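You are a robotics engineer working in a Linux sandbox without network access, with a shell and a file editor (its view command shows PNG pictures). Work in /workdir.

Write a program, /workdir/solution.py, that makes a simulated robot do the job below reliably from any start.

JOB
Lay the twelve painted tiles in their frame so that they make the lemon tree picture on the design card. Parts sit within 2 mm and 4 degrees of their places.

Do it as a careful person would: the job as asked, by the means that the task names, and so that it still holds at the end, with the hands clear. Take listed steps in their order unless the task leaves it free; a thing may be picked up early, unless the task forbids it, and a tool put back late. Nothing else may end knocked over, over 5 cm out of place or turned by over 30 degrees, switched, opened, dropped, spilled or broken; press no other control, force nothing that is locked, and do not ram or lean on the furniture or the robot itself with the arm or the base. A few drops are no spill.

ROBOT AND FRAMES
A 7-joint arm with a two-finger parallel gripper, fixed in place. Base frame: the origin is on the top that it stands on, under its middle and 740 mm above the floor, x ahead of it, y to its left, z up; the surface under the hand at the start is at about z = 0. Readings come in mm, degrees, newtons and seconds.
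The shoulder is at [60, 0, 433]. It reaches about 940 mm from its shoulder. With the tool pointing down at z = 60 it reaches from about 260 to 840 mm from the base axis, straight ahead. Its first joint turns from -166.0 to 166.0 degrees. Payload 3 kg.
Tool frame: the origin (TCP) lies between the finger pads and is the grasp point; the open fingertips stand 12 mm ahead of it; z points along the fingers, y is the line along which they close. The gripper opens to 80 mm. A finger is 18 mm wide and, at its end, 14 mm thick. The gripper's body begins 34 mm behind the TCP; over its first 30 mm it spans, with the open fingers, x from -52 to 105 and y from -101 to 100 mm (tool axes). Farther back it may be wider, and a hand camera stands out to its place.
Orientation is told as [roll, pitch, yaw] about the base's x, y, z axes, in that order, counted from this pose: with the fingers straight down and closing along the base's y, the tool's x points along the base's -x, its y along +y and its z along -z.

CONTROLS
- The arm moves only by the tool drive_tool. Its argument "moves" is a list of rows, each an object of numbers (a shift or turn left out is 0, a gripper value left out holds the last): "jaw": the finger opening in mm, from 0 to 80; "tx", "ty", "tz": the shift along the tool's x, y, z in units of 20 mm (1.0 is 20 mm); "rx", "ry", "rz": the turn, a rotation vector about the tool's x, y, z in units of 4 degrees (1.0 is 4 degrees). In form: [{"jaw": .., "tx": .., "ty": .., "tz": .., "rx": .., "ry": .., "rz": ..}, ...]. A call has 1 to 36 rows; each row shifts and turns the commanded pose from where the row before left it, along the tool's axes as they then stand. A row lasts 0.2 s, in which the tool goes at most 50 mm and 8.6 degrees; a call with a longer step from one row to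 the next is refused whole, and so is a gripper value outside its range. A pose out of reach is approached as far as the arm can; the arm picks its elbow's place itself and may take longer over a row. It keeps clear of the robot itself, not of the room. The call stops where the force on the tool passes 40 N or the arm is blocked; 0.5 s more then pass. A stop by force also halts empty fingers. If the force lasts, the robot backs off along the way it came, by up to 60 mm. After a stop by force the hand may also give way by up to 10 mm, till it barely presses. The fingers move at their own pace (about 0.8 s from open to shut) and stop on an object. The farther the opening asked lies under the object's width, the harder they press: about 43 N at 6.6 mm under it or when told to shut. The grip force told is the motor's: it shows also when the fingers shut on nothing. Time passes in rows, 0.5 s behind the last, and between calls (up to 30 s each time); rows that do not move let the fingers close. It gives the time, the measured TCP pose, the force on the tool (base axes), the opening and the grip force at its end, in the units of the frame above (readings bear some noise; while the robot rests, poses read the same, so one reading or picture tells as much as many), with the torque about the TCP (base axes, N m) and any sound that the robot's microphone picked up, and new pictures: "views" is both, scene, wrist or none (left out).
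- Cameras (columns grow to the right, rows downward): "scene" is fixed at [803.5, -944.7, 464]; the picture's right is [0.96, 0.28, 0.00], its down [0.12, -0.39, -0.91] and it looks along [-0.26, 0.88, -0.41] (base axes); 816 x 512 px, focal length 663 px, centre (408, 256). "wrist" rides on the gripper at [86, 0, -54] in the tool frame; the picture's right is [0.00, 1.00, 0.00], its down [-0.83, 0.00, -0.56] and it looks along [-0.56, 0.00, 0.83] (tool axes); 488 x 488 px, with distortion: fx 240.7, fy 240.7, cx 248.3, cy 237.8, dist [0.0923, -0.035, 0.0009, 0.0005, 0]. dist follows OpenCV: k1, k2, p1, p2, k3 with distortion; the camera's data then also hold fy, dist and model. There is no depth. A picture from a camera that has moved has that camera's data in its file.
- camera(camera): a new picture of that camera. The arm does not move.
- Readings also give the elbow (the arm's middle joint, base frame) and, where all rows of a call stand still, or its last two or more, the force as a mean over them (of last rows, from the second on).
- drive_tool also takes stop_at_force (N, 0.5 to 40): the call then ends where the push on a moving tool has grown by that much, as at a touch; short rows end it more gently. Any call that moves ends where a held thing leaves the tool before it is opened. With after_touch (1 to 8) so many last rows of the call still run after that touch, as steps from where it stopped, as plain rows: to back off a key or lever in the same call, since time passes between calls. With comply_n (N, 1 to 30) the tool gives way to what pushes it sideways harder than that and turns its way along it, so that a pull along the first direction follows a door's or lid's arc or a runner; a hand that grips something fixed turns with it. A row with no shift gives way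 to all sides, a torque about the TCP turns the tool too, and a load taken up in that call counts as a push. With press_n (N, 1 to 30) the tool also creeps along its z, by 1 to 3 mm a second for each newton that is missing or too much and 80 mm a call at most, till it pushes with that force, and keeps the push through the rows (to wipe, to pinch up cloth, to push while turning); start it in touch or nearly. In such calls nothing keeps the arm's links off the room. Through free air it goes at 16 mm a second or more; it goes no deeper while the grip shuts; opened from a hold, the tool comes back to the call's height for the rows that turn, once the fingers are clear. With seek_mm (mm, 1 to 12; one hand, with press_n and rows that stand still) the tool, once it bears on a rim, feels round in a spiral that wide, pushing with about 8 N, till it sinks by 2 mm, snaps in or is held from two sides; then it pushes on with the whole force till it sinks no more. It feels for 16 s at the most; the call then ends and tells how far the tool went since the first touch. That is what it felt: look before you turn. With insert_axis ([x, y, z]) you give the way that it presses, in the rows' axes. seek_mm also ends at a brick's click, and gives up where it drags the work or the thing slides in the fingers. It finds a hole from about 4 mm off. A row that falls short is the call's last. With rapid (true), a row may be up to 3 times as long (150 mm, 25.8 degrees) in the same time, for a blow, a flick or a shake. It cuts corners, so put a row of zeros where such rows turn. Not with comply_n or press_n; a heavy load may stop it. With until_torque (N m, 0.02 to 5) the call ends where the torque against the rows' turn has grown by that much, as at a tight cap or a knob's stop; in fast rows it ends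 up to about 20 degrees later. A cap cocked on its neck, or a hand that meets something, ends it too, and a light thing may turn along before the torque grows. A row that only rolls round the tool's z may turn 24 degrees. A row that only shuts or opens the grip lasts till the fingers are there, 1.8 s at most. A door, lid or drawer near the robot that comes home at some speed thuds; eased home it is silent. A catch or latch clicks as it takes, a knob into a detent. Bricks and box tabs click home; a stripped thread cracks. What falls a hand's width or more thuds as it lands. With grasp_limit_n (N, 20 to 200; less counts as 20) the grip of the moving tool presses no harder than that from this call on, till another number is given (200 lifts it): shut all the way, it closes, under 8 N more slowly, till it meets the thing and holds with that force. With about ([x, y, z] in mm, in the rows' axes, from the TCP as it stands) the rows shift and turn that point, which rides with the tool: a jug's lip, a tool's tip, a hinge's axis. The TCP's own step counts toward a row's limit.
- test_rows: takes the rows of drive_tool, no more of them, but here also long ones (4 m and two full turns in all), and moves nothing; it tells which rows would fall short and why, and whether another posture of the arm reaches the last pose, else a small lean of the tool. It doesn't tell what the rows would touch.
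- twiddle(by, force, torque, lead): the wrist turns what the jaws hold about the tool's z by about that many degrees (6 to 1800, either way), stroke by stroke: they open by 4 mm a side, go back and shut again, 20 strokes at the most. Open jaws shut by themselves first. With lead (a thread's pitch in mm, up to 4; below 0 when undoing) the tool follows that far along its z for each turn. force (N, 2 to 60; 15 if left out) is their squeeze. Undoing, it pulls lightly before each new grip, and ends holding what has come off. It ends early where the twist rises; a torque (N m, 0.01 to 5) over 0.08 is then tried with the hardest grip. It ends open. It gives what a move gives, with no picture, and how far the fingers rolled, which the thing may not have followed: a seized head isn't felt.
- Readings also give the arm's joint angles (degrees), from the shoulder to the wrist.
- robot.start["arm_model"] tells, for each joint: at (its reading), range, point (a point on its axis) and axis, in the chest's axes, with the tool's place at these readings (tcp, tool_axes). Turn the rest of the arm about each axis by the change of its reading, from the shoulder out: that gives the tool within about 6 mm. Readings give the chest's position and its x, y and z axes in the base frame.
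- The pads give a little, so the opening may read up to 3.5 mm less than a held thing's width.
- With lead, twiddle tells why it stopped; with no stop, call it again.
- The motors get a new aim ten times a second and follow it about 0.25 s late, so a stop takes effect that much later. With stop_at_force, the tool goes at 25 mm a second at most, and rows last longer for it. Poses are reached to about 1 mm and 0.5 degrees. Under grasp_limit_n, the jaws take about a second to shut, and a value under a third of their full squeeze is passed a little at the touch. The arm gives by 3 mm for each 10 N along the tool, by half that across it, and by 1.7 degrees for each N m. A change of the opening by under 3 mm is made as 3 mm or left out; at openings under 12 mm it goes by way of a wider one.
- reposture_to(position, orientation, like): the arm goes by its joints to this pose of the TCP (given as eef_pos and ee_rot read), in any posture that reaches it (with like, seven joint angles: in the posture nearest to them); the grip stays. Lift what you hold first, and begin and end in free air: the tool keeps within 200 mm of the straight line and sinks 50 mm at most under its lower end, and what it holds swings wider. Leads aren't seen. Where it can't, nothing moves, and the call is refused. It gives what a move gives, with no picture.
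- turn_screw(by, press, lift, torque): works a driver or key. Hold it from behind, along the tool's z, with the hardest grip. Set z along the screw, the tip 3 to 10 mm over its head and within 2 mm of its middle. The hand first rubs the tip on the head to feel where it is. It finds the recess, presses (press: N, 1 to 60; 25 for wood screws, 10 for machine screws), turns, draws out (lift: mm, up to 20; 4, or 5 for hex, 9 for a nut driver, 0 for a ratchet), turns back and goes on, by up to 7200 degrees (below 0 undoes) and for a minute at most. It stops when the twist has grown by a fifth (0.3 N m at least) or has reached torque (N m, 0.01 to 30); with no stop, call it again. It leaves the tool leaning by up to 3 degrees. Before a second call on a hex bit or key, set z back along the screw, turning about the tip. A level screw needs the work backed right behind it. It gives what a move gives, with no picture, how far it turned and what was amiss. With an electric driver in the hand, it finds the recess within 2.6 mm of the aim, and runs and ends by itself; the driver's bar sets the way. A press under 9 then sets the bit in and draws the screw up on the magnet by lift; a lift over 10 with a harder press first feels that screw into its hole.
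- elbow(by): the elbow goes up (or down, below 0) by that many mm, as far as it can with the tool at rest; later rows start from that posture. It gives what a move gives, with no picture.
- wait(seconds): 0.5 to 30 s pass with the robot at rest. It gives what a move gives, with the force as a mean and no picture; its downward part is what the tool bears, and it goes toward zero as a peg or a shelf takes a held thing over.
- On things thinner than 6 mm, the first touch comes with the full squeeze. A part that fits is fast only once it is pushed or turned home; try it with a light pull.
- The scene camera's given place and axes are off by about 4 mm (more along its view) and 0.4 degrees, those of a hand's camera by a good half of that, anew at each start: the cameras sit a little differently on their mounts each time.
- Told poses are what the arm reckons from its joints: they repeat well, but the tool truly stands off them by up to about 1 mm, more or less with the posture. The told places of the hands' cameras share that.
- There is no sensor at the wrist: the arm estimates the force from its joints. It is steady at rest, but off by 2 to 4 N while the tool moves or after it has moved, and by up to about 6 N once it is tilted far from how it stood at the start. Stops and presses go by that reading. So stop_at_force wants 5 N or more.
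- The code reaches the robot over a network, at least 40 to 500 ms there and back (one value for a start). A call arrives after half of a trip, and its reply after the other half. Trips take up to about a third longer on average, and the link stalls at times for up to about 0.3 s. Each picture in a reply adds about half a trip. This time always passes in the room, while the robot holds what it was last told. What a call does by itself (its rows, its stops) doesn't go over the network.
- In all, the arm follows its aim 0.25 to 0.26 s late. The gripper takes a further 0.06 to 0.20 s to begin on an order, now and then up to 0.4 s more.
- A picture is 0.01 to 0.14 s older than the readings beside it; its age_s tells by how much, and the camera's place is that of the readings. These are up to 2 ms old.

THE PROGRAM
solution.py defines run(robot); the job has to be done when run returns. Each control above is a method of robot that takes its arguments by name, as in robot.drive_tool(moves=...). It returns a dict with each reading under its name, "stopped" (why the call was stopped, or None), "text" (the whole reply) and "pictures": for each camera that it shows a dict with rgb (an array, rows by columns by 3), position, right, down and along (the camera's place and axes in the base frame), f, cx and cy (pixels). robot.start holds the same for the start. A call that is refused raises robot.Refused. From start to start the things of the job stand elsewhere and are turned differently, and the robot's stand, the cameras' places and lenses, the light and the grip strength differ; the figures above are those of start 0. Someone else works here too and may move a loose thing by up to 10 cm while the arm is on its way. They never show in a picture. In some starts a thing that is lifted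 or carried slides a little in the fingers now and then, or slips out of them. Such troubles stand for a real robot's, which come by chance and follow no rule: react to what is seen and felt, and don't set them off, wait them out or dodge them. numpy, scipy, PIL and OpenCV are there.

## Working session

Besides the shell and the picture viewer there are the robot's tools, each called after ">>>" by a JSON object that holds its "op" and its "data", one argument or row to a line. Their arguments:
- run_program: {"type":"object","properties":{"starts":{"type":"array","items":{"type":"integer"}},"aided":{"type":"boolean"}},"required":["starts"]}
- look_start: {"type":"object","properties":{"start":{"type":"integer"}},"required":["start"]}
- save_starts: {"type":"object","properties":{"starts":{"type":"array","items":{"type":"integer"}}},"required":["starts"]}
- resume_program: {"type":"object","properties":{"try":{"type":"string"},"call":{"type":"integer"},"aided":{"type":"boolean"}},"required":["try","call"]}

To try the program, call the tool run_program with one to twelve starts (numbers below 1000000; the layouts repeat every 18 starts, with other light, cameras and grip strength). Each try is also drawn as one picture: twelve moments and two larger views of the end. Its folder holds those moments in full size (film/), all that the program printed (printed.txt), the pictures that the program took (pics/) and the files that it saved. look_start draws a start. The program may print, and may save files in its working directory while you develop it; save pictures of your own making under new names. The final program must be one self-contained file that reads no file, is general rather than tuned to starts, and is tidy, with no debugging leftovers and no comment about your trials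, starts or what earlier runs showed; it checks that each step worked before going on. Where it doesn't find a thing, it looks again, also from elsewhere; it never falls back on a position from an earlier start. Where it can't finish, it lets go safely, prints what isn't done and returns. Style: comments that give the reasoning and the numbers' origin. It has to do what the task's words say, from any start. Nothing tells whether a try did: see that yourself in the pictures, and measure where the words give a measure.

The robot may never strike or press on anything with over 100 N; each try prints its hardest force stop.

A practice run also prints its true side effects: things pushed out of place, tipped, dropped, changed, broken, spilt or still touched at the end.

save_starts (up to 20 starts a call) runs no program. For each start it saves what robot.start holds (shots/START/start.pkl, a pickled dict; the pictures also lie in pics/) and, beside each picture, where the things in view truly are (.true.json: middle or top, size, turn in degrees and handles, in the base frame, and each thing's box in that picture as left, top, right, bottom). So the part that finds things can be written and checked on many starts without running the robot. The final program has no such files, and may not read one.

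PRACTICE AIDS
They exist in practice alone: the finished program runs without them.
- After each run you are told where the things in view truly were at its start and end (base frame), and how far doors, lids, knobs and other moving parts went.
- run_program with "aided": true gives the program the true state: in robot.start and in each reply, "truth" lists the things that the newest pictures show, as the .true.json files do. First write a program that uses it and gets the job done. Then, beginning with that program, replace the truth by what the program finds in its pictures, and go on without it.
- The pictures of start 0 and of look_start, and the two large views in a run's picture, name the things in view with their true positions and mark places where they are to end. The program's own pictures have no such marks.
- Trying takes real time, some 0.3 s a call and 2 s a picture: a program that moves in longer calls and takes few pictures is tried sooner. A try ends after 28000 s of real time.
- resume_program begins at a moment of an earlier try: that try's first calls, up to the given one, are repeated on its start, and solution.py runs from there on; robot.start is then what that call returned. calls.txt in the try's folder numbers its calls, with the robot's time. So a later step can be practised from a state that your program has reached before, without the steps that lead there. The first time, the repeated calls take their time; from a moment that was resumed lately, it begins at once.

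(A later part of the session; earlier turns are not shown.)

```bash
cd /workdir && cat src/c_arm.py src/d_plan.py
```

```text
# ---------------------------------------------------------------------------------------------
# Reach and room
# ---------------------------------------------------------------------------------------------

# From the arm's model: shoulder to elbow, elbow to wrist, and the wrist's place relative to the
# TCP. The forearm's joint axis lies 12 degrees off the line from the elbow to the wrist.
UPPER_ARM, FOREARM, FOREARM_KINK = 326.6, 392.8, 12.1
WRIST_BACK, WRIST_ASIDE = 207.0, 88.0


def unit(vectors):
    return vectors / np.linalg.norm(vectors, axis=-1, keepdims=True)


def arm_shape(poses):
    """Wrist, elbow and slack of the arm in its plain elbow-up posture, for many hand poses.

    The slack is how far (mm or degrees) the tightest limit is away, below 0 out of reach.
    """
    frames = axes(poses)
    back = frames[:, :, 2]
    span = poses[:, :3] - SHOULDER
    outward = unit(span - (span * back).sum(1, keepdims=True) * back)
    wrist = poses[:, :3] + WRIST_BACK * back - WRIST_ASIDE * outward
    stretch = np.linalg.norm(wrist - SHOULDER, axis=1)
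    line = unit(wrist - SHOULDER)
    above = unit(UP - line[:, 2:] * line)
    part = np.clip((stretch ** 2 + UPPER_ARM ** 2 - FOREARM ** 2) / (2 * stretch), -UPPER_ARM, UPPER_ARM)
    elbow = SHOULDER + part[:, None] * line + np.sqrt(UPPER_ARM ** 2 - part ** 2)[:, None] * above
    forearm = wrist - elbow
    joint6 = np.degrees(np.arctan2((forearm * outward).sum(1), -(forearm * back).sum(1))) - FOREARM_KINK
    joint7 = np.degrees(np.arctan2((outward * frames[:, :, 1]).sum(1), (outward * frames[:, :, 0]).sum(1)))
    nominal = bearing(poses) - poses[:, 5]      # yaw counts whole turns, as joint 7 does
    joint7 = nominal + wrap(joint7 - nominal)
    # The joints' ranges, less a reserve: the arm bends its elbow sideways as it sees fit.
    slack = np.min([708.0 - stretch, stretch - 222.0, joint6 + 26.0, joint7 + 198.0, 108.0 - joint7,
                    155.0 - np.abs(bearing(poses))], 0)
    return wrist, elbow, slack


def unwound(poses):
    """The same poses, with that number of whole turns in their yaw which joint 7 can follow."""
    poses = np.array(poses, float)
    middle = bearing(poses) + 45.0
    poses[..., 5] = middle + wrap(poses[..., 5] - middle)
    return poses


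def shell(low, high, spacing):
    """Points all over the surface of a box."""
    lines = [np.linspace(a, b, int(np.ceil((b - a) / spacing)) + 1) for a, b in zip(low, high)]
    points = np.array(list(itertools.product(*lines)))
    return points[np.any(np.isclose(points, low) | np.isclose(points, high), 1)]


# The hand behind the fingers, from the robot's description and from side views of it.
HAND = np.concatenate([
    shell((-24, -101, 34), (24, 101, 62), 24),          # body, which widens towards the wrist
    shell((-32, -104, 62), (32, 104, 100), 32),
    shell((-38, -110, 100), (38, 110, 142), 42),        # grip buttons and cable
    shell((30, -18, 40), (52, 18, 82), 22),             # box on the side away from the camera
    shell((-116, -15, 62), (-78, 15, 90), 30),          # camera
    shell((-105, -15, 47), (-84, 15, 62), 30),
    shell((-78, -6, 74), (-32, 6, 100), 26),            # its bracket
])
TILE_POINTS = shell((-TILE / 2, -TILE / 2, -TILE_THICK), (TILE / 2, TILE / 2, 0.0), 13.5)


def hand_points(jaw, held=None):
    """Points all over the hand, and over the tile that it holds at the pose held."""
    half = jaw / 2
    finger = np.r_[shell((-9, half, -TIP), (9, half + 14, 10), 11), shell((-11, half, 22), (11, half + 27, 34), 27)]
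    return np.concatenate([HAND, finger, finger * (1, -1, 1)] + ([] if held is None else [to_base(held, TILE_POINTS)]))


class Solid:
    """A convex obstacle: the points with normals . p <= limits in the axes of its pose."""

    def __init__(self, pose, low, high, cuts=()):
        normals = np.r_[np.eye(3), -np.eye(3), np.reshape([normal for normal, _ in cuts], (-1, 3))]
        self.normals = normals @ axes(pose).T
        self.limits = np.r_[high, np.negative(low), [limit for _, limit in cuts]] + self.normals @ pose[:3]
        self.corners = to_base(pose, corners(low, high))
        self.low, self.high = self.corners.min(0), self.corners.max(0)

    def distance(self, points):
        """Never more than the true distance of the points, and below 0 inside."""
        return (points @ self.normals.T - self.limits).max(-1)


def card_solid(card):
    # Seen from the side, card and prop make a wedge. The picture's middle lies 72 mm behind its
    # front edge. 8 mm all round allow for the error of the card's pose.
    facing = (0.0, -np.sin(np.radians(CARD_LEAN)), np.cos(np.radians(CARD_LEAN)))
    return Solid(level(*card[:3], card[5]), (-CARD_WIDTH / 2 - 8, -80.0, -card[2] - 50),
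                 (CARD_WIDTH / 2 + 8, CARD_DEPTH - 60.0, CARD_HEIGHT + 8 - card[2]), [(facing, 8.0)])


def tile_solid(tile):
    half = TILE / 2 + 2.0
    return Solid(tile, (-half, -half, -50.0), (half, half, 0.7))


def frame_solid(frame):
    x, y = np.divide(FRAME, 2) + 2.0
    return Solid(level(*frame[:2], 0.0, frame[5]), (-x, -y, -50.0), (x, y, RIM_Z))


# The robot's own stand, triangulated from the scene camera, with 4 mm added: a plate that juts
# out over the table, the drum under it, and the arm's foot on it.
ORIGIN = np.zeros(6)
PLATE = Solid(ORIGIN, (-204.0, -133.0, 66.0), (144.0, 224.0, 106.0))
STAND = [PLATE,
         Solid(ORIGIN, (-125, -125, -50), (125, 125, 70), [(heading(a), 125.0) for a in range(45, 360, 90)]),
         Solid(level(*SHOULDER, 0.0), (-150, -80, -340), (72, 80, 60),
               [(heading(a), 76.0) for a in (-60, -30, 30, 60)])]


def room(points, solids):
    """The least distance of a set of points, or of each of many sets, from the solids."""
    least = np.full(points.shape[:-2], 100.0)
    low, high = points.min(-2), points.max(-2)
    for solid in solids:
        near = np.all((low < solid.high + 40.0) & (high > solid.low - 40.0), -1)
        least[near] = np.minimum(least[near], solid.distance(points[near]).min(-1))
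    return least


def clearance(poses, points, solids):
    """For each hand pose, the least distance of the hand's points and the arm from the solids."""
    frames = axes(poses)
    hand = poses[:, None, :3] + points @ frames.transpose(0, 2, 1)
    least = np.minimum(room(hand, solids), hand[..., 2].min(1))     # the table is at z = 0
    # Balls along the last links and the forearm, whose shell bulges to one side near the wrist.
    wrist, elbow, _ = arm_shape(poses)
    balls = np.stack([poses[:, :3] + back * frames[:, :, 2] for back in (145.0, 190.0, 235.0)]
                     + [wrist + share * (elbow - wrist) for share in (0.0, 0.2, 0.4, 0.6, 0.8)], 1)
    for solid in solids:
        # The arm keeps its links clear of the stand by itself; elsewhere allow for its elbow swing.
        radii = [48, 52, 52, 52, 52, 52, 52, 52] if solid in STAND else [48, 55, 55, 85, 105, 105, 90, 90]
        least = np.minimum(least, (solid.distance(balls) - radii).min(1))
    return least


def possible(poses, points, solids, reserve=0.5):
    """Which of the hand poses are within reach and clear of the solids, both with a reserve."""
    poses = unwound(poses)
    good = arm_shape(poses)[2] >= reserve
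    if good.any():
        good[good] = clearance(poses[good], points, solids) >= reserve
    return good


def between(start, goal, stride, swing):
    """Poses from just after start to goal, at most stride mm and swing degrees apart."""
    # The lean is blended in the base's axes, so that it does not swing round with the yaw.
    a, b = (np.r_[pose[:3], (Rotation.from_matrix(axes(pose)) * spin(-pose[5] * UP)).as_rotvec(degrees=True), pose[5]]
            for pose in (start, goal))
    turn = np.linalg.norm(b[3:] - a[3:])
    count = max(1, int(np.ceil(max(np.linalg.norm(b[:3] - a[:3]) / stride, turn / swing))))
    blend = a + np.linspace(0.0, 1.0, count + 1)[1:, None] * (b - a)
    return leaning(blend[:, :3], blend[:, 3:6], blend[:, 6])


def effort(start, goal):
    """A move's length, with a degree of turn counted as the 2 mm that it moves the hand's ends."""
    return float(np.hypot(np.linalg.norm(goal[:3] - start[:3]), 2.0 * np.linalg.norm(goal[3:] - start[3:])))


def find_route(start, goal, points, solids):
    """Waypoints from start to goal that keep within reach and off the solids, or None.

    A route is straight, or else it first draws away and last comes in without turning.
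    """
    ends = np.array([start, goal])
    end_room, end_slack = clearance(ends, points, solids), arm_shape(ends)[2]
    checked = {}

    def passable(a, b, wanted):
        key = (a.tobytes(), b.tobytes())
        if key not in checked:
            poses = between(a, b, 15.0, 6.0)
            # Near an end that is tight in itself, ask only that the way gets no tighter.
            away = np.array([[effort(pose, end) for end in ends] for pose in poses])
            slack = arm_shape(poses)[2] - np.minimum(0.0, (end_slack - 3.0 + 0.05 * away).min(1))
            checked[key] = slack.min() >= 0 and (clearance(poses, points, solids),
                                                 (end_room - 1.0 + 0.1 * away).min(1))
        return checked[key] and np.all(checked[key][0] >= np.minimum(wanted, checked[key][1]))

    def stops(pose):
        aside = [np.zeros(3)] + [far * heading(a) for far in (70.0, 170.0) for a in range(0, 360, 45)]
        heights = {max(pose[2], z) for z in (0.0, min(max(start[2], goal[2]), 150.0), CARD_HEIGHT + 75.0)}
        return [shifted(pose, step + UP * (z - pose[2])) for z in sorted(heights) for step in aside]

    def cost(route):
        # Height counts double: what slips from the fingers should not fall far.
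        return sum(effort(a, b) + abs(a[2] - b[2]) for a, b in zip([start] + route, route))

    routes = sorted(([a, b, goal] for a in stops(start) for b in stops(goal)), key=lambda r: round(cost(r)))
    for wanted in (14.0, 3.0):
        for a, b, _ in [[start, goal, goal]] + routes:
            if passable(start, a, wanted) and passable(b, goal, wanted) and passable(a, b, wanted):
                return [b for a, b in zip([start, a, b], [a, b, goal]) if effort(a, b) > 0] or [goal]
    return None


# ---------------------------------------------------------------------------------------------
# The robot
# ---------------------------------------------------------------------------------------------

class Arm:
    """Moves by absolute poses, on a robot that takes only steps from its commanded pose."""

    def __init__(self, robot):
        self.robot = robot
        self.pose = np.zeros(6)
        self.take(robot.start)
        self.pose[5] += 360.0 * np.round((bearing(self.pose) - self.joints[6] - self.pose[5]) / 360.0)
        self.aim = self.pose.copy()
        self.mount = relative(self.pose, told_place(robot.start["pictures"]["wrist"]))

    def take(self, reply):
        roll, pitch, yaw = reply["ee_rot"]
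        self.pose = np.array([*reply["eef_pos"], roll, pitch, self.pose[5] + wrap(yaw - self.pose[5])])
        self.joints = reply["joint angles"]
        self.jaw = reply["gripper_width"]

    def rows(self, poses):
        rows = []
        for a, b in zip([self.aim, *poses], poses):
            tool = axes(a) @ TOOL_AXES
            shift = tool.T @ (b[:3] - a[:3]) / 20.0
            turn = Rotation.from_matrix(tool.T @ axes(b) @ TOOL_AXES).as_rotvec(degrees=True) / 4.0
            rows.append(dict(zip(("tx", "ty", "tz", "rx", "ry", "rz"), map(float, (*shift, *turn)))))
        return rows

    def drive(self, poses, jaw=None, **options):
        """Go through the poses, one row each. Tells whether the hand got to the last one."""
        for first in range(0, len(poses), 36):
            part = poses[first:first + 36]
            rows = self.rows(part)
            if jaw is not None:
                rows[0]["jaw"] = float(jaw)
            reply = self.robot.drive_tool(moves=rows, **options)
            self.pose = part[-1]    # so that the yaw is read with the right number of whole turns
            self.take(reply)
            error = self.pose - part[-1]
            if reply["stopped"] or np.abs(error).max() > 4.0:
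                self.aim = self.pose.copy()
                return False
            # The hand lands about 0.3 mm from the commanded pose, at random, so a reading tells
            # only part of where that is. After a long move, the reading is the better guess.
            self.aim = part[-1] + error * (0.35 if effort(self.aim, part[-1]) < 60.0 else 0.7)
        return True

    def move(self, waypoints, stride=40.0, jaw=None, **options):
        """Go along straight pieces, each with a gentle start and end."""
        poses = []
        for a, b in zip([self.aim, *waypoints], waypoints):
            piece = between(a, b, stride, 7.5 * min(1.0, stride / 30.0 + 0.2))
            if len(piece) > 2:
                first, last = piece[0] - a, piece[-1] - piece[-2]
                piece = np.r_[[a + 0.35 * first], piece[:-1], [b - 0.35 * last], [b]]
            poses.extend(piece)
        return self.drive(poses, jaw, **options)

    def feel(self, goal, force=6.0):
        """Go slowly to goal and stop at a touch. Tells whether there was one."""
        return not self.drive(between(self.aim, goal, 2.5, 2.0), stop_at_force=force)

    def wipe(self, shift):
        """Press straight down on what the hand touches and draw it along by shift."""
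        # The force reading is off by up to 6 N, and the first rows stand still while it builds up.
        poses = [self.aim] * 4 + list(between(self.aim, shifted(self.aim, shift), 8.0, 1.0))
        return self.drive(poses, press_n=9.0, insert_axis=list(map(float, -UP @ axes(self.aim) @ TOOL_AXES)))

    def unwind(self):
        """Take the plain posture, elbow up and forearm unturned, with the hand where it is."""
        turn = bearing(self.pose)
        self.take(self.robot.reposture_to(
            position=list(map(float, self.pose[:3])), orientation=list(map(float, wrap(self.pose[3:]))),
            like=[float(turn), self.joints[1], 0.0, self.joints[3], 0.0, 45.0, float(turn - self.pose[5])]))
        self.aim = self.pose.copy()

    def set_jaw(self, opening):
        self.take(self.robot.drive_tool(moves=[{"jaw": float(opening)}]))

    def can_follow(self, waypoints):
        """Whether the robot itself finds the way within its reach and clear of its own body."""
        poses = np.concatenate([between(a, b, 400.0, 25.0) for a, b in zip([self.aim, *waypoints], waypoints)])
        return len(poses) > 36 or "fall short" not in self.robot.test_rows(moves=self.rows(poses))["text"]

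    def look(self):
        # The picture comes with readings of the hand at rest. The camera is placed by those: its
        # own told place stands about 1 mm off them, by an amount that changes with the posture.
        reply = self.robot.drive_tool(moves=[{"tz": 0.0}], views="wrist")
        self.take(reply)
        return View(reply["pictures"]["wrist"], self.pose, self.mount)

    def look_over(self):
        return View(self.robot.camera(camera="scene")["pictures"]["scene"])


# ---------------------------------------------------------------------------------------------
# Planning
# ---------------------------------------------------------------------------------------------

OPEN_JAW = 64.0     # 5 mm of room to each side of a tile
HOVER = 45.0        # a held tile's height over the table: 20 mm over the tiles in the frame
SAFE_Z = 29.0       # nothing flat is as high as this; under it the hand feels its way


def outward_lean(points, angle):
    """The lean that points the fingers away from the arm's foot by angle, at these points.

    The hand never leans sideways. Near the straight wrist, that would flip the forearm over.
    """
    return np.asarray(angle, float)[..., None] * heading(bearing(points) - 90.0)


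def viewpoints(target, distance, direction):
    """Hand poses that show the target from about that distance and direction, with their flaws."""
    # The middle of what the fingers leave of the picture is 12 degrees off the camera's axis.
    sight = spin((0.0, 12.0 - CAMERA_LEAN, 0.0)).apply(-UP)
    lean, yaw, farther = np.transpose(list(itertools.product(range(-40, 41, 10), range(0, 360, 15), (1.0, 1.25))))
    places = np.tile(target, (len(yaw), 1))
    for _ in range(3):      # the lean's direction depends on the place, and the place on the lean
        frames = axes(leaning(places, outward_lean(places, lean), yaw))
        places = target - frames @ CAMERA - distance * farther[:, None] * (frames @ sight)
    off = np.degrees(np.arccos(np.clip(frames @ sight @ direction, -1.0, 1.0)))
    return unwound(pose_of(places, frames)), 0.3 * off ** 2 + 600.0 * (farther - 1.0) + 15.0 * np.abs(lean)


class Table:
    """What is known of the things on the table, and what the hand can do among them."""

    def __init__(self):
        self.card = None
        self.faces = None
        self.frame = None
        self.loose = {}     # the pose of each tile that has been seen and is not in its place
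        self.laid = set()
        self.ground = []    # points at which something stood, so that there is table

    def seat(self, cell):
        return seat_pose(self.frame, cell)

    def laid_faces(self):
        return {cell: self.faces[cell] for cell in self.laid}

    def note_tile(self, cell, tile):
        """A tile that lies on a rib or on the rim stands 6 mm higher or leans by 6 degrees or more."""
        if abs(tile[2] - TILE_THICK) < 3.2 and slope(tile) < 3.2:
            tile = level(*tile[:2], TILE_THICK, tile[5])
        off = None if self.frame is None else relative(self.seat(cell), tile)
        if off is not None and np.abs(off[:3]).max() < 3.2 and slope(off) < 3.2 and abs(wrap(off[5])) < 3.0:
            self.loose.pop(cell, None)
            self.laid.add(cell)
        else:
            self.loose[cell] = tile
            self.laid.discard(cell)

    def tall_solids(self):
        if self.card is None:   # it may be anywhere
            return STAND + [Solid(ORIGIN, (-2000, -2000, -50), (2000, 2000, CARD_HEIGHT + 8))]
        return STAND + [card_solid(self.card)]

    def solids(self, but=None, frame=True):
        flat = [tile_solid(tile) for cell, tile in self.loose.items() if cell != but]
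        if frame and self.frame is not None:
            flat += [frame_solid(self.frame)] + [tile_solid(self.seat(cell)) for cell in self.laid]
        return self.tall_solids() + flat

    def on_frame(self, tile):
        flat = level(*tile[:2], TILE_THICK, tile[5])
        return self.frame is not None and room(to_base(flat, TILE_POINTS), [frame_solid(self.frame)]) < -1.0

    def grips(self, cell, awkward=False):
        """Poses of the hand, in the tile's axes, with which the tile can be let into its pocket.

        The joints are too narrow for a finger. So the tips end 9 mm over the tile's underside,
        which is 2 mm down in the pocket when they meet a neighbour, or 7 mm where there is none.
        An awkwardly lying tile may also be taken off its middle, or by its top 2 mm.
        """
        for quarter in range(4):
            beside = any(abs(np.linalg.norm(gap) - PITCH) < 1.0 and abs(gap @ heading(90 * quarter)) < 1.0
                         for gap in (cell_middle(other) - cell_middle(cell) for other in self.laid))
            depths = [9.0] if beside else [7.0]
            for height, along in itertools.product(depths + [10.2] * awkward, (0, 15, -15) if awkward else (0,)):
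                yield level(*along * heading(90 * quarter)[:2], TIP + height - TILE_THICK, 90.0 * quarter)

    def can_grip(self, cell, tile, grip, reserve=0.5):
        poses = [compose(tile, raised(grip, up)) for up in (0.0, HOVER / 2, HOVER)]
        return possible(poses, hand_points(OPEN_JAW), self.solids(cell), reserve).all()

    def hover(self, cell, grip):
        """The hand's pose for measuring just before it lays a tile, or None if it cannot lay it.

        The hand stands off to the side, so that its camera sees the pocket past the tile.
        """
        place = compose(self.seat(cell), raised(grip, 4.0))
        points, solids = hand_points(OPEN_JAW, inverse(grip)), self.solids(cell, frame=False)
        for aside in (50.0, 25.0):
            hover = compose(place, level(aside, 0.0, HOVER - FLOOR_Z - 4.0, 0.0))
            if possible([place, raised(place, 20.0), hover], points, solids).all():
                return unwound(hover)
        return None

    def ways_to_lay(self, cell, tile, awkward=False, reserve=0.5):
        return [grip for grip in self.grips(cell, awkward)
                if self.can_grip(cell, tile, grip, reserve) and self.hover(cell, grip) is not None]

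    def free_spots(self, cell, near):
        """Poses round near, the nearest first, at which a tile would lie free on the table."""
        ground = cv2.convexHull(np.array(self.ground, np.float32))
        solids = self.solids(cell)
        for far, angle in [(0, 0), *itertools.product((25, 50, 80, 115, 155, 200, 250, 310), range(0, 360, 15))]:
            spot = shifted(level(*near[:2], TILE_THICK, near[5]), far * heading(angle))
            if cv2.pointPolygonTest(ground, tuple(spot[:2]), False) > 0 \
                    and room(to_base(spot, TILE_POINTS), solids) > 8.0:
                yield spot

    def touches(self, cell, tile, shift):
        """Poses in which the shut fingers bear on a tile's face and can draw it along by shift.

        They bear 13 mm ahead of its middle, so that it trails and does not turn. Leaning the
        hand gains reach, both outwards and towards the stand.
        """
        contact = to_base(tile, 13.0 * unit(shift) @ axes(tile) * (1, 1, 0))
        points, solids = hand_points(0.0), self.solids(cell)
        yaws = bearing(contact) + np.array([0.0, 90.0, -90.0, 180.0, 45.0, -45.0, 135.0])
        for lean in (0, 15, -15, 25, -25, 35, -35, -45):
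            poses = leaning(np.zeros((len(yaws), 3)), outward_lean(contact + shift / 2, lean), yaws)
            # It is the lowest edge or corner of the fingertips that bears on the tile.
            poses[:, :3] = contact - np.einsum("nij,nj->ni", axes(poses),
                                               np.sign(axes(poses)[:, 2].round(2)) * (-9.0, -14.0, -TIP))
            for stop in (0 * UP, shift, shift / 3, shift * 2 / 3, HOVER * UP, shift + HOVER * UP):
                if len(poses):
                    poses = poses[possible(shifted(poses, stop), points, solids)]
            # Joint 7 must not have to pass its end on the way.
            yield from (pose for pose in unwound(poses) if arm_shape(shifted(pose, shift)[None])[2][0] > 0)

    def slides(self, cell, tile, stages=1):
        """Ways to draw a tile over the table to where it can be taken: (hand pose, shift).

        With two stages, these are the first halves of ways round a corner.
        """
        solids = self.solids(cell)
        wanted = min(3.0, room(to_base(tile, TILE_POINTS), solids) - 0.3)
        spots = [spot for spot in self.free_spots(cell, tile) if apart(tile, spot) > 1.0]
        for spot in spots if stages == 1 else spots[::-3]:
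            way = np.array([to_base(pose, TILE_POINTS) for pose in between(tile, spot, 8.0, 90.0)])
            if room(way, solids).min() < wanted:
                continue
            if self.ways_to_lay(cell, spot, reserve=6.0) if stages == 1 else next(self.slides(cell, spot), None):
                shift = (spot[:3] - tile[:3]) * (1, 1, 0)
                yield from ((touch, shift) for touch in self.touches(cell, tile, shift))

    def stopovers(self, cell):
        """Ways to set a tile down where it can be taken with another grip: (grip, spot)."""
        grips = [grip for grip in self.grips(cell, True) if self.can_grip(cell, self.loose[cell], grip)]
        for spot in self.free_spots(cell, self.loose[cell]) if grips else ():
            for turn in range(0, 360, 45):
                spot = level(*spot[:3], self.loose[cell][5] + turn)
                if self.ways_to_lay(cell, spot, reserve=6.0):
                    yield from ((grip, spot) for grip in grips if self.can_grip(cell, spot, grip, 3.0))
```

```bash
cd /workdir && cat src/e_job.py src/z_debug.py
```

```text
# ---------------------------------------------------------------------------------------------
# The job
# ---------------------------------------------------------------------------------------------

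class Trouble(Exception):
    """A step did not go as planned, so what is known of the table may be out of date."""


class Job:
    def __init__(self, robot):
        self.arm = Arm(robot)
        self.table = Table()
        self.scene = View(robot.start["pictures"]["scene"])
        self.card_in_scene = None
        self.calibrated = False
        self.held = None        # (cell, the tile's pose in the hand's axes)
        self.attempts = collections.Counter()

    # Moving and looking

    def go(self, goal, jaw=None, then=()):
        """Bring the hand to goal round the obstacles, if it can then go on through the poses then.

        If it cannot, nothing moves and the answer is False.
        """
        goal = unwound(goal)
        points = hand_points(max(self.arm.jaw, jaw or 0.0), self.held and self.held[1])
        route = find_route(self.arm.aim, goal, points, self.table.solids(self.held and self.held[0]))
        if route is None or not self.arm.can_follow(route + [unwound(pose) for pose in then]):
            return False
        if not self.arm.move(route, 30.0 if self.held else 45.0, jaw):
            raise Trouble("a move was stopped")
        return True

    def seen_past(self, view):
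        """The view without what the fingers, the stand's plate and the card hide."""
        hulls = [PLATE.corners] + ([] if view.hand is None else finger_hulls(view.hand, self.arm.jaw))
        return view.without(hulls + ([] if self.table.card is None else [card_hull(self.table.card)]))

    def look_at(self, target, distance, direction=-UP, yaw=None):
        """A picture of the target from the best place within reach, or None if there is none."""
        poses, flaws = viewpoints(target[:3], distance, direction)
        good = possible(poses, hand_points(80.0), self.table.solids(), 15.0)
        costs = flaws + [0.3 * effort(self.arm.aim, pose) if yaw is None else 4.0 * abs(pose[5] - yaw)
                         for pose in poses]
        cameras = poses[:, :3] + axes(poses) @ CAMERA
        sight_lines = np.linspace(cameras, target[:3], 12, axis=1)[:, :-2]
        good &= room(sight_lines, STAND if self.table.card is None else self.table.tall_solids()) > 5.0
        if any(self.go(pose, 80.0) for pose in poses[good][np.argsort(costs[good])][:12]):
            return self.arm.look()
        return None

    def straighten(self):
        """Set the arm straight if it has wound itself up.

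        It shares each turn of the hand between joints 5 and 7, so joint 5 swings by up to
        70 degrees, and it creeps further with time. Reposturing takes no heed of the room,
        so it is done over the card's height.
        """
        arm = self.arm
        if abs(arm.joints[4] - 0.43 * (bearing(arm.pose) - arm.pose[5] + 45.0)) < 45.0:
            return
        home = level(*(SHOULDER + 450.0 * heading(bearing(arm.pose)))[:2], CARD_HEIGHT + 110.0, arm.pose[5])
        if self.go(home):
            arm.unwind()
            self.go(level(*home[:3], bearing(home) + 45.0))
            arm.unwind()

    # Finding the things

    def read_card(self):
        """Find the card and read the twelve faces off it from close by."""
        table = self.table
        table.card = self.card_in_scene = find_card(self.scene)
        if table.card is None:
            self.search_card()
        for distance, down in ((300.0, 1.4), (350.0, 1.4), (420.0, 0.8)):
            view = self.look_at(table.card, distance, unit(heading(table.card[5] + 90.0) - down * UP))
            view = view and view.without(finger_hulls(view.hand, self.arm.jaw))
            card = view and find_card(view)
            if card is not None:
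                card, share = fit_card(view, card, (30, 30, 30, 3, 3, 10))
                faces, seen = read_design(view, card)
                table.card = card_pose(*card[:2], card[5])
                if share > 0.6 and seen > 0.98:
                    table.faces = faces
                    return
        self.scene = self.arm.look_over()
        raise Trouble("the card could not be read")

    def search_card(self):
        """Look round from above the card's height, with both cameras."""
        if self.arm.pose[2] < CARD_HEIGHT + 75.0:
            self.arm.move([raised(self.arm.aim, CARD_HEIGHT + 75.0 - self.arm.pose[2])], 10.0, stop_at_force=8.0)
        for turn, yaw in itertools.product((0, 50, -50, 100, -100), (0, 90, 180, -90)):
            if self.go(level(*(SHOULDER + 420.0 * heading(turn))[:2], CARD_HEIGHT + 110.0, turn + yaw), 80.0):
                self.scene = self.arm.look_over()
                self.card_in_scene = find_card(self.scene)
                self.table.card = find_card(self.arm.look()) if self.card_in_scene is None else self.card_in_scene
                if self.table.card is not None:
                    return
        raise Trouble("no card was found")

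    def watch_card(self):
        """The card is the one tall thing in the arm's way, so follow it if someone has moved it."""
        self.scene = self.arm.look_over()
        before = self.card_in_scene
        if before is not None and fit_card(self.scene, before, (1, 1, 1, 0, 0, 0.3))[1] > 0.4:
            return
        now = find_card(self.scene)
        if now is not None and (before is None or apart(now, before) > 20.0):
            if before is not None:
                self.table.card = self.table.card + (now - before) * (1, 1, 0, 0, 0, 1)
            self.card_in_scene = now

    def find_frame(self, view):
        """Measure the frame where it was, or else wherever the picture shows it."""
        table = self.table
        frame = None if table.frame is None else measure_frame(view, table.frame, table.laid_faces())
        if frame is None:
            guess, score = spot_frame(view, view.middle_on_table(), 900.0, table.laid)
            if score > 0.2:
                frame = measure_frame(view, self.upright(guess), table.laid_faces())
        if frame is not None:
            table.frame = frame
        return frame is not None

    def upright(self, frame):
        """The frame has no top or bottom. The picture is laid with its top on the card's side."""
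        before = self.table.card if self.table.frame is None else self.table.frame
        return level(*frame[:3], before[5] + wrap(frame[5] - before[5], 180.0))

    def calibrate(self):
        """Find the error of the hand camera's told place, from the frame seen in three turns."""
        table = self.table
        views, frames = [], []
        for yaw in sorted(bearing(table.frame) + np.array([-50.0, 45.0, 140.0]), key=lambda y: abs(y - self.arm.pose[5])):
            view = self.look_at(table.frame, 210.0, yaw=yaw)
            view = view and self.seen_past(view)
            if view is None or not self.find_frame(view):
                raise Trouble("the frame was not where it had been")
            views.append(view)
            frames.append(table.frame)
        edges = [lattice_edges(view, frame, CELLS, 1.2) for view, frame in zip(views, frames)]

        def misses(x):
            for view in views:
                view.place(compose(view.hand, x[6:]))
            return np.concatenate([edge.misses(x[:6]) for edge in edges])

        # The mount is said to be off by about 2 mm and 0.25 degrees. The edges are sharp to a
        # fraction of a pixel, but all edges of a view share the arm's error, hence their low weight.
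        x = fit(lambda x: misses(x) / 3.0, np.r_[level(*table.frame[:2], RIB_Z, table.frame[5]), self.arm.mount],
                (10, 10, 0, 0, 0, 5, 3, 3, 3, 0.2, 0.2, 0.2), rounds=15, step=0.05)
        print("  calibration misses", np.percentile(np.abs(misses(x)), [50, 80, 95]).round(2).tolist())
        if np.percentile(np.abs(misses(x)), 80) > 1.5:
            raise Trouble("the views of the frame disagree")
        table.frame, self.arm.mount, self.calibrated = x[:6], x[6:], True

    def note_tiles(self, view):
        """Check the known tiles that a picture from high up shows, and look for the others."""
        table = self.table
        for cell, tile in [(cell, table.seat(cell)) for cell in table.laid] + list(table.loose.items()):
            if in_sight(view, tile) and view.coarseness(tile) < 2.4:
                now = measure_tile(view, table.faces[cell], [tile], FLAT)
                if now is None or apart(now, tile) > 4.0:
                    table.laid.discard(cell)
                    table.loose.pop(cell, None)
        missing = self.missing()
        spots = spot_tiles(view, table.faces, missing, view.middle_on_table(), 900.0) if missing else {}
        for cell, guesses in spots.items():
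            tile = measure_tile(view, table.faces[cell], guesses, FLAT)
            if tile is not None:
                table.loose[cell] = tile
                table.ground += list(tile_hull(tile)[:, :2])
        return [cell for cell in spots if cell in table.loose]

    def missing(self):
        return [cell for cell in CELLS if cell not in self.table.laid and cell not in self.table.loose]

    def inspect(self, cell):
        """Look closely at a tile that may not be lying flat, squarely from one side if possible."""
        table, arm = self.table, self.arm
        rough = table.loose[cell]
        poses = unwound([level(*rough[:2], SEATED_Z + 55.0, rough[5] + turn) for turn in (0, 90, 180, 270)])
        poses = poses[possible(poses, hand_points(80.0), table.solids(), 5.0)]
        if any(self.go(pose, 80.0) for pose in sorted(poses, key=lambda pose: effort(arm.aim, pose))):
            view = arm.look()
        else:
            view = self.look_at(raised(rough, 10.0), 140.0)
        if view is not None:
            view = self.seen_past(view)
            height = SEATED_Z + 3.0 if table.on_frame(rough) else TILE_THICK
            guesses = spot_tiles(view, table.faces, [cell], rough, 200.0, height)[cell]
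            tile = measure_tile(view, table.faces[cell], guesses, ANYHOW)
            if tile is not None:
                self.find_frame(view.without([tile_hull(tile)]))
                table.note_tile(cell, tile)

    def take_stock(self, target):
        """Look the table over from high up, first at target, till frame and tiles are found."""
        table = self.table
        places = grid(1800.0, 1800.0, 30.0) + SHOULDER * (1, 1, 0)
        reach = np.linalg.norm(places[..., :2] - SHOULDER[:2], axis=-1)
        unseen = (reach > 100.0) & (reach < 900.0)
        frame_seen, hints, found = False, None, []
        for _ in range(14):
            view = self.look_at(level(*target[:2], 0.0, 0.0), 380.0)
            unseen &= np.linalg.norm(places - (*target[:2], 0.0), axis=-1) > 70.0
            if view is not None:
                view = self.seen_past(view)
                frame_seen = self.find_frame(view) or frame_seen
                found += self.note_tiles(view)
                # Only a place with a whole tile's room of picture round it counts as seen.
                clear = cv2.erode(view.sample(places)[1].astype(np.uint8), np.ones((3, 3), np.uint8)) > 0
                unseen &= ~(clear & (np.linalg.norm(places - view.origin, axis=-1) < 520.0))
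            if frame_seen and not self.missing():
                break
            # Next comes the unseen place that is nearest to the frame or that the scene camera hints at.
            hints = self.scene_hints() if hints is None else hints
            middle = target if table.frame is None else table.frame
            promise = np.exp(-np.sum((places - middle[:3]) ** 2, -1) / 300.0 ** 2)
            for cell in self.missing() + ["frame"] * (not frame_seen):
                for rank, hint in enumerate(hints.get(cell, ())):
                    promise += 30.0 / 3 ** rank * np.exp(-np.sum((places - hint[:3]) ** 2, -1) / 40.0 ** 2)
            promise = blur(promise * unseen, 4.0) * unseen
            if promise.max() < 0.01:
                break
            target = places[np.unravel_index(promise.argmax(), promise.shape)]
        if not frame_seen:
            raise Trouble("the frame was not found")
        table.ground += list(frame_solid(table.frame).corners[:, :2]) + [table.card[:2]]
        for cell in set(found) & set(table.loose):
            others = [tile_solid(tile) for other, tile in table.loose.items() if other != cell]
            if table.on_frame(table.loose[cell]) or room(to_base(table.loose[cell], TILE_POINTS), others) < -4.0:
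                self.inspect(cell)

    def scene_hints(self):
        """Where the scene camera seems to show the frame and the missing tiles."""
        self.scene = self.arm.look_over()
        view = self.seen_past(self.scene)
        frame = spot_frame(view, SHOULDER + (300.0, 0.0, 0.0), 1800.0, self.table.laid)[0]
        missing = self.missing()
        return {"frame": [frame], **(spot_tiles(view, self.table.faces, missing, frame, 1200.0) if missing else {})}

    # Handling the tiles

    def take(self, cell, grip):
        """From over a tile: look at it once more and grip it. False if the plan no longer fits."""
        arm, table = self.arm, self.table
        tile = measure_tile(self.seen_past(arm.look()), table.faces[cell], [table.loose.pop(cell)], ANYHOW)
        if tile is None:
            raise Trouble(f"tile {cell + 1} is not where it was")
        table.note_tile(cell, tile)
        tile = table.loose.get(cell)
        if tile is None or not table.can_grip(cell, tile, grip):
            return False
        goal = unwound(compose(tile, grip))
        above = compose(goal, level(0.0, 0.0, SAFE_Z - (grip[2] - TIP + TILE_THICK), 0.0))
        if not arm.move([above], 15.0) or arm.feel(goal) and arm.pose[2] > goal[2] + 1.0:
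            raise Trouble(f"the fingers met something beside tile {cell + 1}")
        arm.set_jaw(0.0)
        if abs(arm.jaw - (TILE - 1.2)) > 2.0:   # the pads give by 1.2 mm
            raise Trouble(f"the grip on tile {cell + 1} failed")
        self.held = cell, inverse(raised(grip, arm.pose[2] - goal[2]))
        if not arm.move([compose(goal, level(0.0, 0.0, HOVER, 0.0))], 15.0):
            raise Trouble(f"tile {cell + 1} did not come up")
        return True

    def let_go(self):
        """Open the fingers just enough, so that they push nothing aside, and draw up."""
        self.arm.set_jaw(TILE + 6.0)
        self.held = None
        self.arm.move([raised(self.arm.aim, HOVER)], 12.0)

    def put_in(self, cell, grip):
        """Carry the held tile to its pocket, let it in, and see whether it lies there."""
        arm, table = self.arm, self.table
        for _ in range(5):
            hover = table.hover(cell, grip)
            if hover is None or not self.go(hover):
                raise Trouble(f"the pocket of tile {cell + 1} is out of reach")
            view = arm.look()
            tile = measure_tile(view, table.faces[cell], [compose(view.hand, self.held[1])], ANYHOW)
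            if tile is None:
                raise Trouble(f"tile {cell + 1} is not in the fingers as it should be")
            held = relative(view.hand, tile)
            # Unless it has slipped, the height at which it was taken tells best where its underside is.
            if slope(held) < 2.0 and abs(held[2] - self.held[1][2]) < 2.0:
                held[2:5] = self.held[1][2], 0.0, 0.0
            self.held = cell, held
            before = table.frame
            if not self.find_frame(self.seen_past(view).without([tile_hull(tile)])):
                raise Trouble("the frame is not where it was")
            if apart(before, table.frame) > 10.0 or abs(before[5] - table.frame[5]) > 4.0:
                continue
            seat = table.seat(cell)
            goal = unwound(compose(level(*seat[:2], SEATED_Z, seat[5]), inverse(held)))
            if not arm.move([raised(goal, SAFE_Z - FLOOR_Z)], 15.0):
                raise Trouble("a move was stopped")
            arm.feel(raised(goal, -2.0))
            print(f"  tile {cell + 1} held {np.round(relative(view.hand, tile), 1)} z {held[2]:.1f} stops {FLOOR_Z + arm.pose[2] - goal[2]:.1f} off {np.round(relative(goal, arm.pose), 1)} grip {grip[2]:.1f}")
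            if FLOOR_Z + arm.pose[2] - goal[2] < RIB_Z - 0.8:
                break
            arm.move([raised(arm.aim, 20.0)], 10.0)
        else:
            raise Trouble(f"tile {cell + 1} does not go into its pocket")
        del table.loose[cell]
        self.let_go()
        self.check_seat(cell)

    def check_seat(self, cell):
        table = self.table
        tile = measure_tile(self.seen_past(self.arm.look()), table.faces[cell], [table.seat(cell)], ANYHOW)
        if tile is None:
            raise Trouble(f"tile {cell + 1} is not in its pocket")
        print(f"  tile {cell + 1} lies {np.round(relative(table.seat(cell), tile), 1)}")
        table.note_tile(cell, tile)

    def put_down(self, spot):
        """Set the held tile down at a free spot. False if the hand cannot get there."""
        cell, held = self.held
        goal = unwound(compose(spot, inverse(held)))
        if not self.go(raised(goal, HOVER), then=[goal]):
            return False
        self.arm.move([raised(goal, SAFE_Z + 5.0)], 15.0)
        self.arm.feel(raised(goal, -4.0))
        self.table.loose[cell] = spot
        self.let_go()
        return True

    def slide(self, cell, touch, shift):
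        """From over a tile: press on it with the shut fingers and draw it along."""
        arm, table = self.arm, self.table
        tile = table.loose.pop(cell)
        if not arm.feel(raised(touch, -6.0)) or abs(arm.pose[2] - touch[2]) > 3.5:
            raise Trouble(f"the fingers did not come down on tile {cell + 1}")
        if not arm.wipe(shift):
            raise Trouble(f"tile {cell + 1} would not slide")
        arm.move([raised(arm.aim, HOVER)], 15.0)
        table.loose[cell] = shifted(tile, shift)

    # Choosing what to do

    def lay_one(self, cells, awkward):
        """Lay that one of the tiles which is quickest and safest to lay. False if none can be."""
        table = self.table
        plans = []
        for cell in cells:
            for grip in table.ways_to_lay(cell, table.loose[cell], awkward):
                pick, tried = unwound(compose(table.loose[cell], grip)), self.attempts[cell, grip[5]]
                cost = effort(self.arm.aim, pick) + effort(pick, table.hover(cell, grip))
                # A deeper grip is worth a detour, and so is one that has not failed before.
                if tried < 3:
                    plans.append((cost + 80.0 * grip[2] + 20.0 * np.hypot(*grip[:2]) + 300.0 * tried, cell, grip))
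        for _, cell, grip in sorted(plans, key=lambda plan: plan[0]):
            tile = table.loose[cell]
            if self.go(compose(tile, raised(grip, HOVER)), OPEN_JAW, then=[compose(tile, grip)]):
                self.attempts[cell, grip[5]] += 1
                if self.take(cell, grip):
                    self.put_in(cell, grip)
                return True
        return False

    def nudge_one(self, cells):
        """Draw a tile that has an edge on a rib into its pocket. False if there is none."""
        table = self.table
        for cell in cells:
            tile, seat = table.loose[cell], table.seat(cell)
            if apart(tile, seat) > 20.0 or abs(wrap(tile[5] - seat[5])) > 10.0 or self.attempts[cell, "nudge"] > 2:
                continue
            # It leans into the pocket, so downhill is the way, and its face has moved that way already.
            lean = axes(tile)[:, 2] * (1, 1, 0)
            shift = (seat[:3] - tile[:3]) * (1, 1, 0) + TILE_THICK * lean + 1.5 * unit(lean + 1e-6)
            for touch in table.touches(cell, tile, shift):
                if self.go(raised(touch, HOVER), 0.0, then=[touch]):
                    self.attempts[cell, "nudge"] += 1
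                    self.slide(cell, touch, shift)
                    self.inspect(cell)
                    return True
        return False

    def slide_one(self, stages):
        """Draw a tile that cannot be taken where it lies to a better place. False if none can be."""
        table = self.table
        for cell in sorted(table.loose, key=lambda cell: apart(table.loose[cell], table.frame)):
            if table.on_frame(table.loose[cell]) or self.attempts[cell, "slide"] > 4:
                continue
            for touch, shift in itertools.islice(table.slides(cell, table.loose[cell], stages), 40):
                if self.go(raised(touch, HOVER), 0.0, then=[touch, shifted(touch, shift)]):
                    self.attempts[cell, "slide"] += 1
                    print(f"  slide tile {cell + 1} {np.round(touch)} by {np.round(shift)}")
                    self.slide(cell, touch, shift)
                    return True
        return False

    def regrip_one(self):
        """Set a tile down elsewhere if no grip serves both to take it and to lay it."""
        table = self.table
        for cell in [cell for cell in table.loose if self.attempts[cell, "regrip"] < 3]:
            for grip, spot in itertools.islice(table.stopovers(cell), 10):
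                tile = table.loose[cell]
                if self.go(compose(tile, raised(grip, HOVER)), OPEN_JAW, then=[compose(tile, grip)]):
                    self.attempts[cell, "regrip"] += 1
                    if self.take(cell, grip) and not self.put_down(spot):
                        raise Trouble(f"tile {cell + 1} could not be set down")
                    return True
        return False

    def step(self):
        """Do the next thing that brings the picture on. False if there is nothing more to do."""
        table = self.table
        self.straighten()
        # A tile that lies on the frame is in the way of the others.
        astray = [cell for cell, tile in table.loose.items() if table.on_frame(tile)]
        return (self.nudge_one(astray) or self.lay_one(astray, True) or self.lay_one(table.loose, False)
                or self.slide_one(1) or self.regrip_one() or self.slide_one(2) or self.lay_one(table.loose, True))

    def recover(self):
        """Leave the hand empty and clear of the table, whatever has happened."""
        arm, table = self.arm, self.table
        if self.held:
            cell = self.held[0]
            table.loose.pop(cell, None)
            arm.set_jaw(0.0)
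            if arm.jaw < TILE - 8.0:
                self.held = None
        if arm.pose[2] < TIP + HOVER:
            arm.move([raised(arm.aim, TIP + HOVER + 5.0 - arm.pose[2])], 12.0)
        if self.held:
            grip = inverse(self.held[1])
            spots = table.free_spots(cell, compose(arm.pose, self.held[1]))
            try:
                any(table.can_grip(cell, spot, grip, 3.0) and self.put_down(spot) for spot in spots)
            except Trouble:
                pass
        if self.held:   # there is no better place than right under the hand
            arm.feel(raised(arm.aim, TIP - arm.pose[2]))
            self.let_go()

    def prepare(self):
        table = self.table
        if table.faces is None:
            self.read_card()
        if table.frame is None:
            guess = spot_frame(self.seen_past(self.scene), SHOULDER + (300.0, 0.0, 0.0), 1800.0)[0]
            self.take_stock(guess)
        if not self.calibrated:
            self.calibrate()

    def work(self):
        """Lay tiles until a last look from above shows them all, or nothing more can be done."""
        table = self.table
        doubt = None    # where things may have changed since they were last seen
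        for _ in range(25):
            try:
                if doubt is not None and table.frame is not None:
                    self.watch_card()
                    self.take_stock(doubt)
                self.prepare()
                while self.step():
                    self.watch_card()
                self.take_stock(table.frame)
                if len(table.laid) == len(CELLS) or not self.step():
                    return
                doubt = table.frame
            except Trouble as trouble:
                print(f"Looking again: {trouble}.")
                doubt = self.arm.pose
                self.recover()


def run(robot):
    job = Job(robot)
    job.work()
    left = [cell + 1 for cell in CELLS if cell not in job.table.laid]
    print(f"Not done: tiles {left} (counted row by row) are not in their places." if left
          else "Done: all twelve tiles lie in the frame as on the card.")


import pickle, time as _time, traceback
np.set_printoptions(precision=1, suppress=True, linewidth=200)
_state = dict(t=0.0, n=0)
_take = Arm.take
def _take2(self, reply):
    _take(self, reply); _state["t"] = reply["time"]; _state["reply"] = reply
    if reply.get("stopped") and "as much as was asked" not in reply["stopped"]: print("    STOP", reply["stopped"], self.pose, reply["ft_force"])
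Arm.take = _take2
_look = Arm.look
def _look2(self):
    v = _look(self); _state["n"] += 1
    pickle.dump(dict(pic=v.lens, hand=v.hand, mount=self.mount, jaw=self.jaw, table=_state["job"].table.__dict__, held=_state["job"].held), open(f"v{_state['n']:03d}.pkl", "wb"))
    print(f"    [{_state['t']:.0f}s] look {_state['n']} at", self.pose, "q", np.round(self.joints).astype(int))
    return v
Arm.look = _look2
_cf = Arm.can_follow
def _cf2(self, w):
    r = _cf(self, w)
    if not r: print("    REFUSED", np.array(w))
    return r
Arm.can_follow = _cf2
def _wrap(cls, name, show=lambda s: ""):
    f = getattr(cls, name)
    def g(self, *a, **k):
        r = f(self, *a, **k); print(f"  [{_state['t']:.0f}s] {name}", [x for x in a if isinstance(x, int)], r, show(self)); return r
    setattr(cls, name, g)
_wrap(Job, "read_card", lambda s: s.table.card)
_wrap(Job, "calibrate", lambda s: (np.round(s.arm.mount, 2).tolist(), s.table.frame))
_wrap(Arm, "wipe", lambda s: (s.pose, _state["reply"]["ft_force"]))
_wrap(Job, "note_tiles", lambda s: s.missing())
_wrap(Job, "find_frame", lambda s: s.table.frame)
_wrap(Job, "inspect", lambda s: (s.table.laid, {c: relative(s.table.seat(c), t) for c, t in s.table.loose.items() if s.table.on_frame(t)}))
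_wrap(Job, "take", lambda s: (s.arm.jaw, s.table.loose.get(s.held[0]) if s.held else None))
_init = Job.__init__
def _init2(self, robot):
    _state["job"] = self; _init(self, robot)
Job.__init__ = _init2
```

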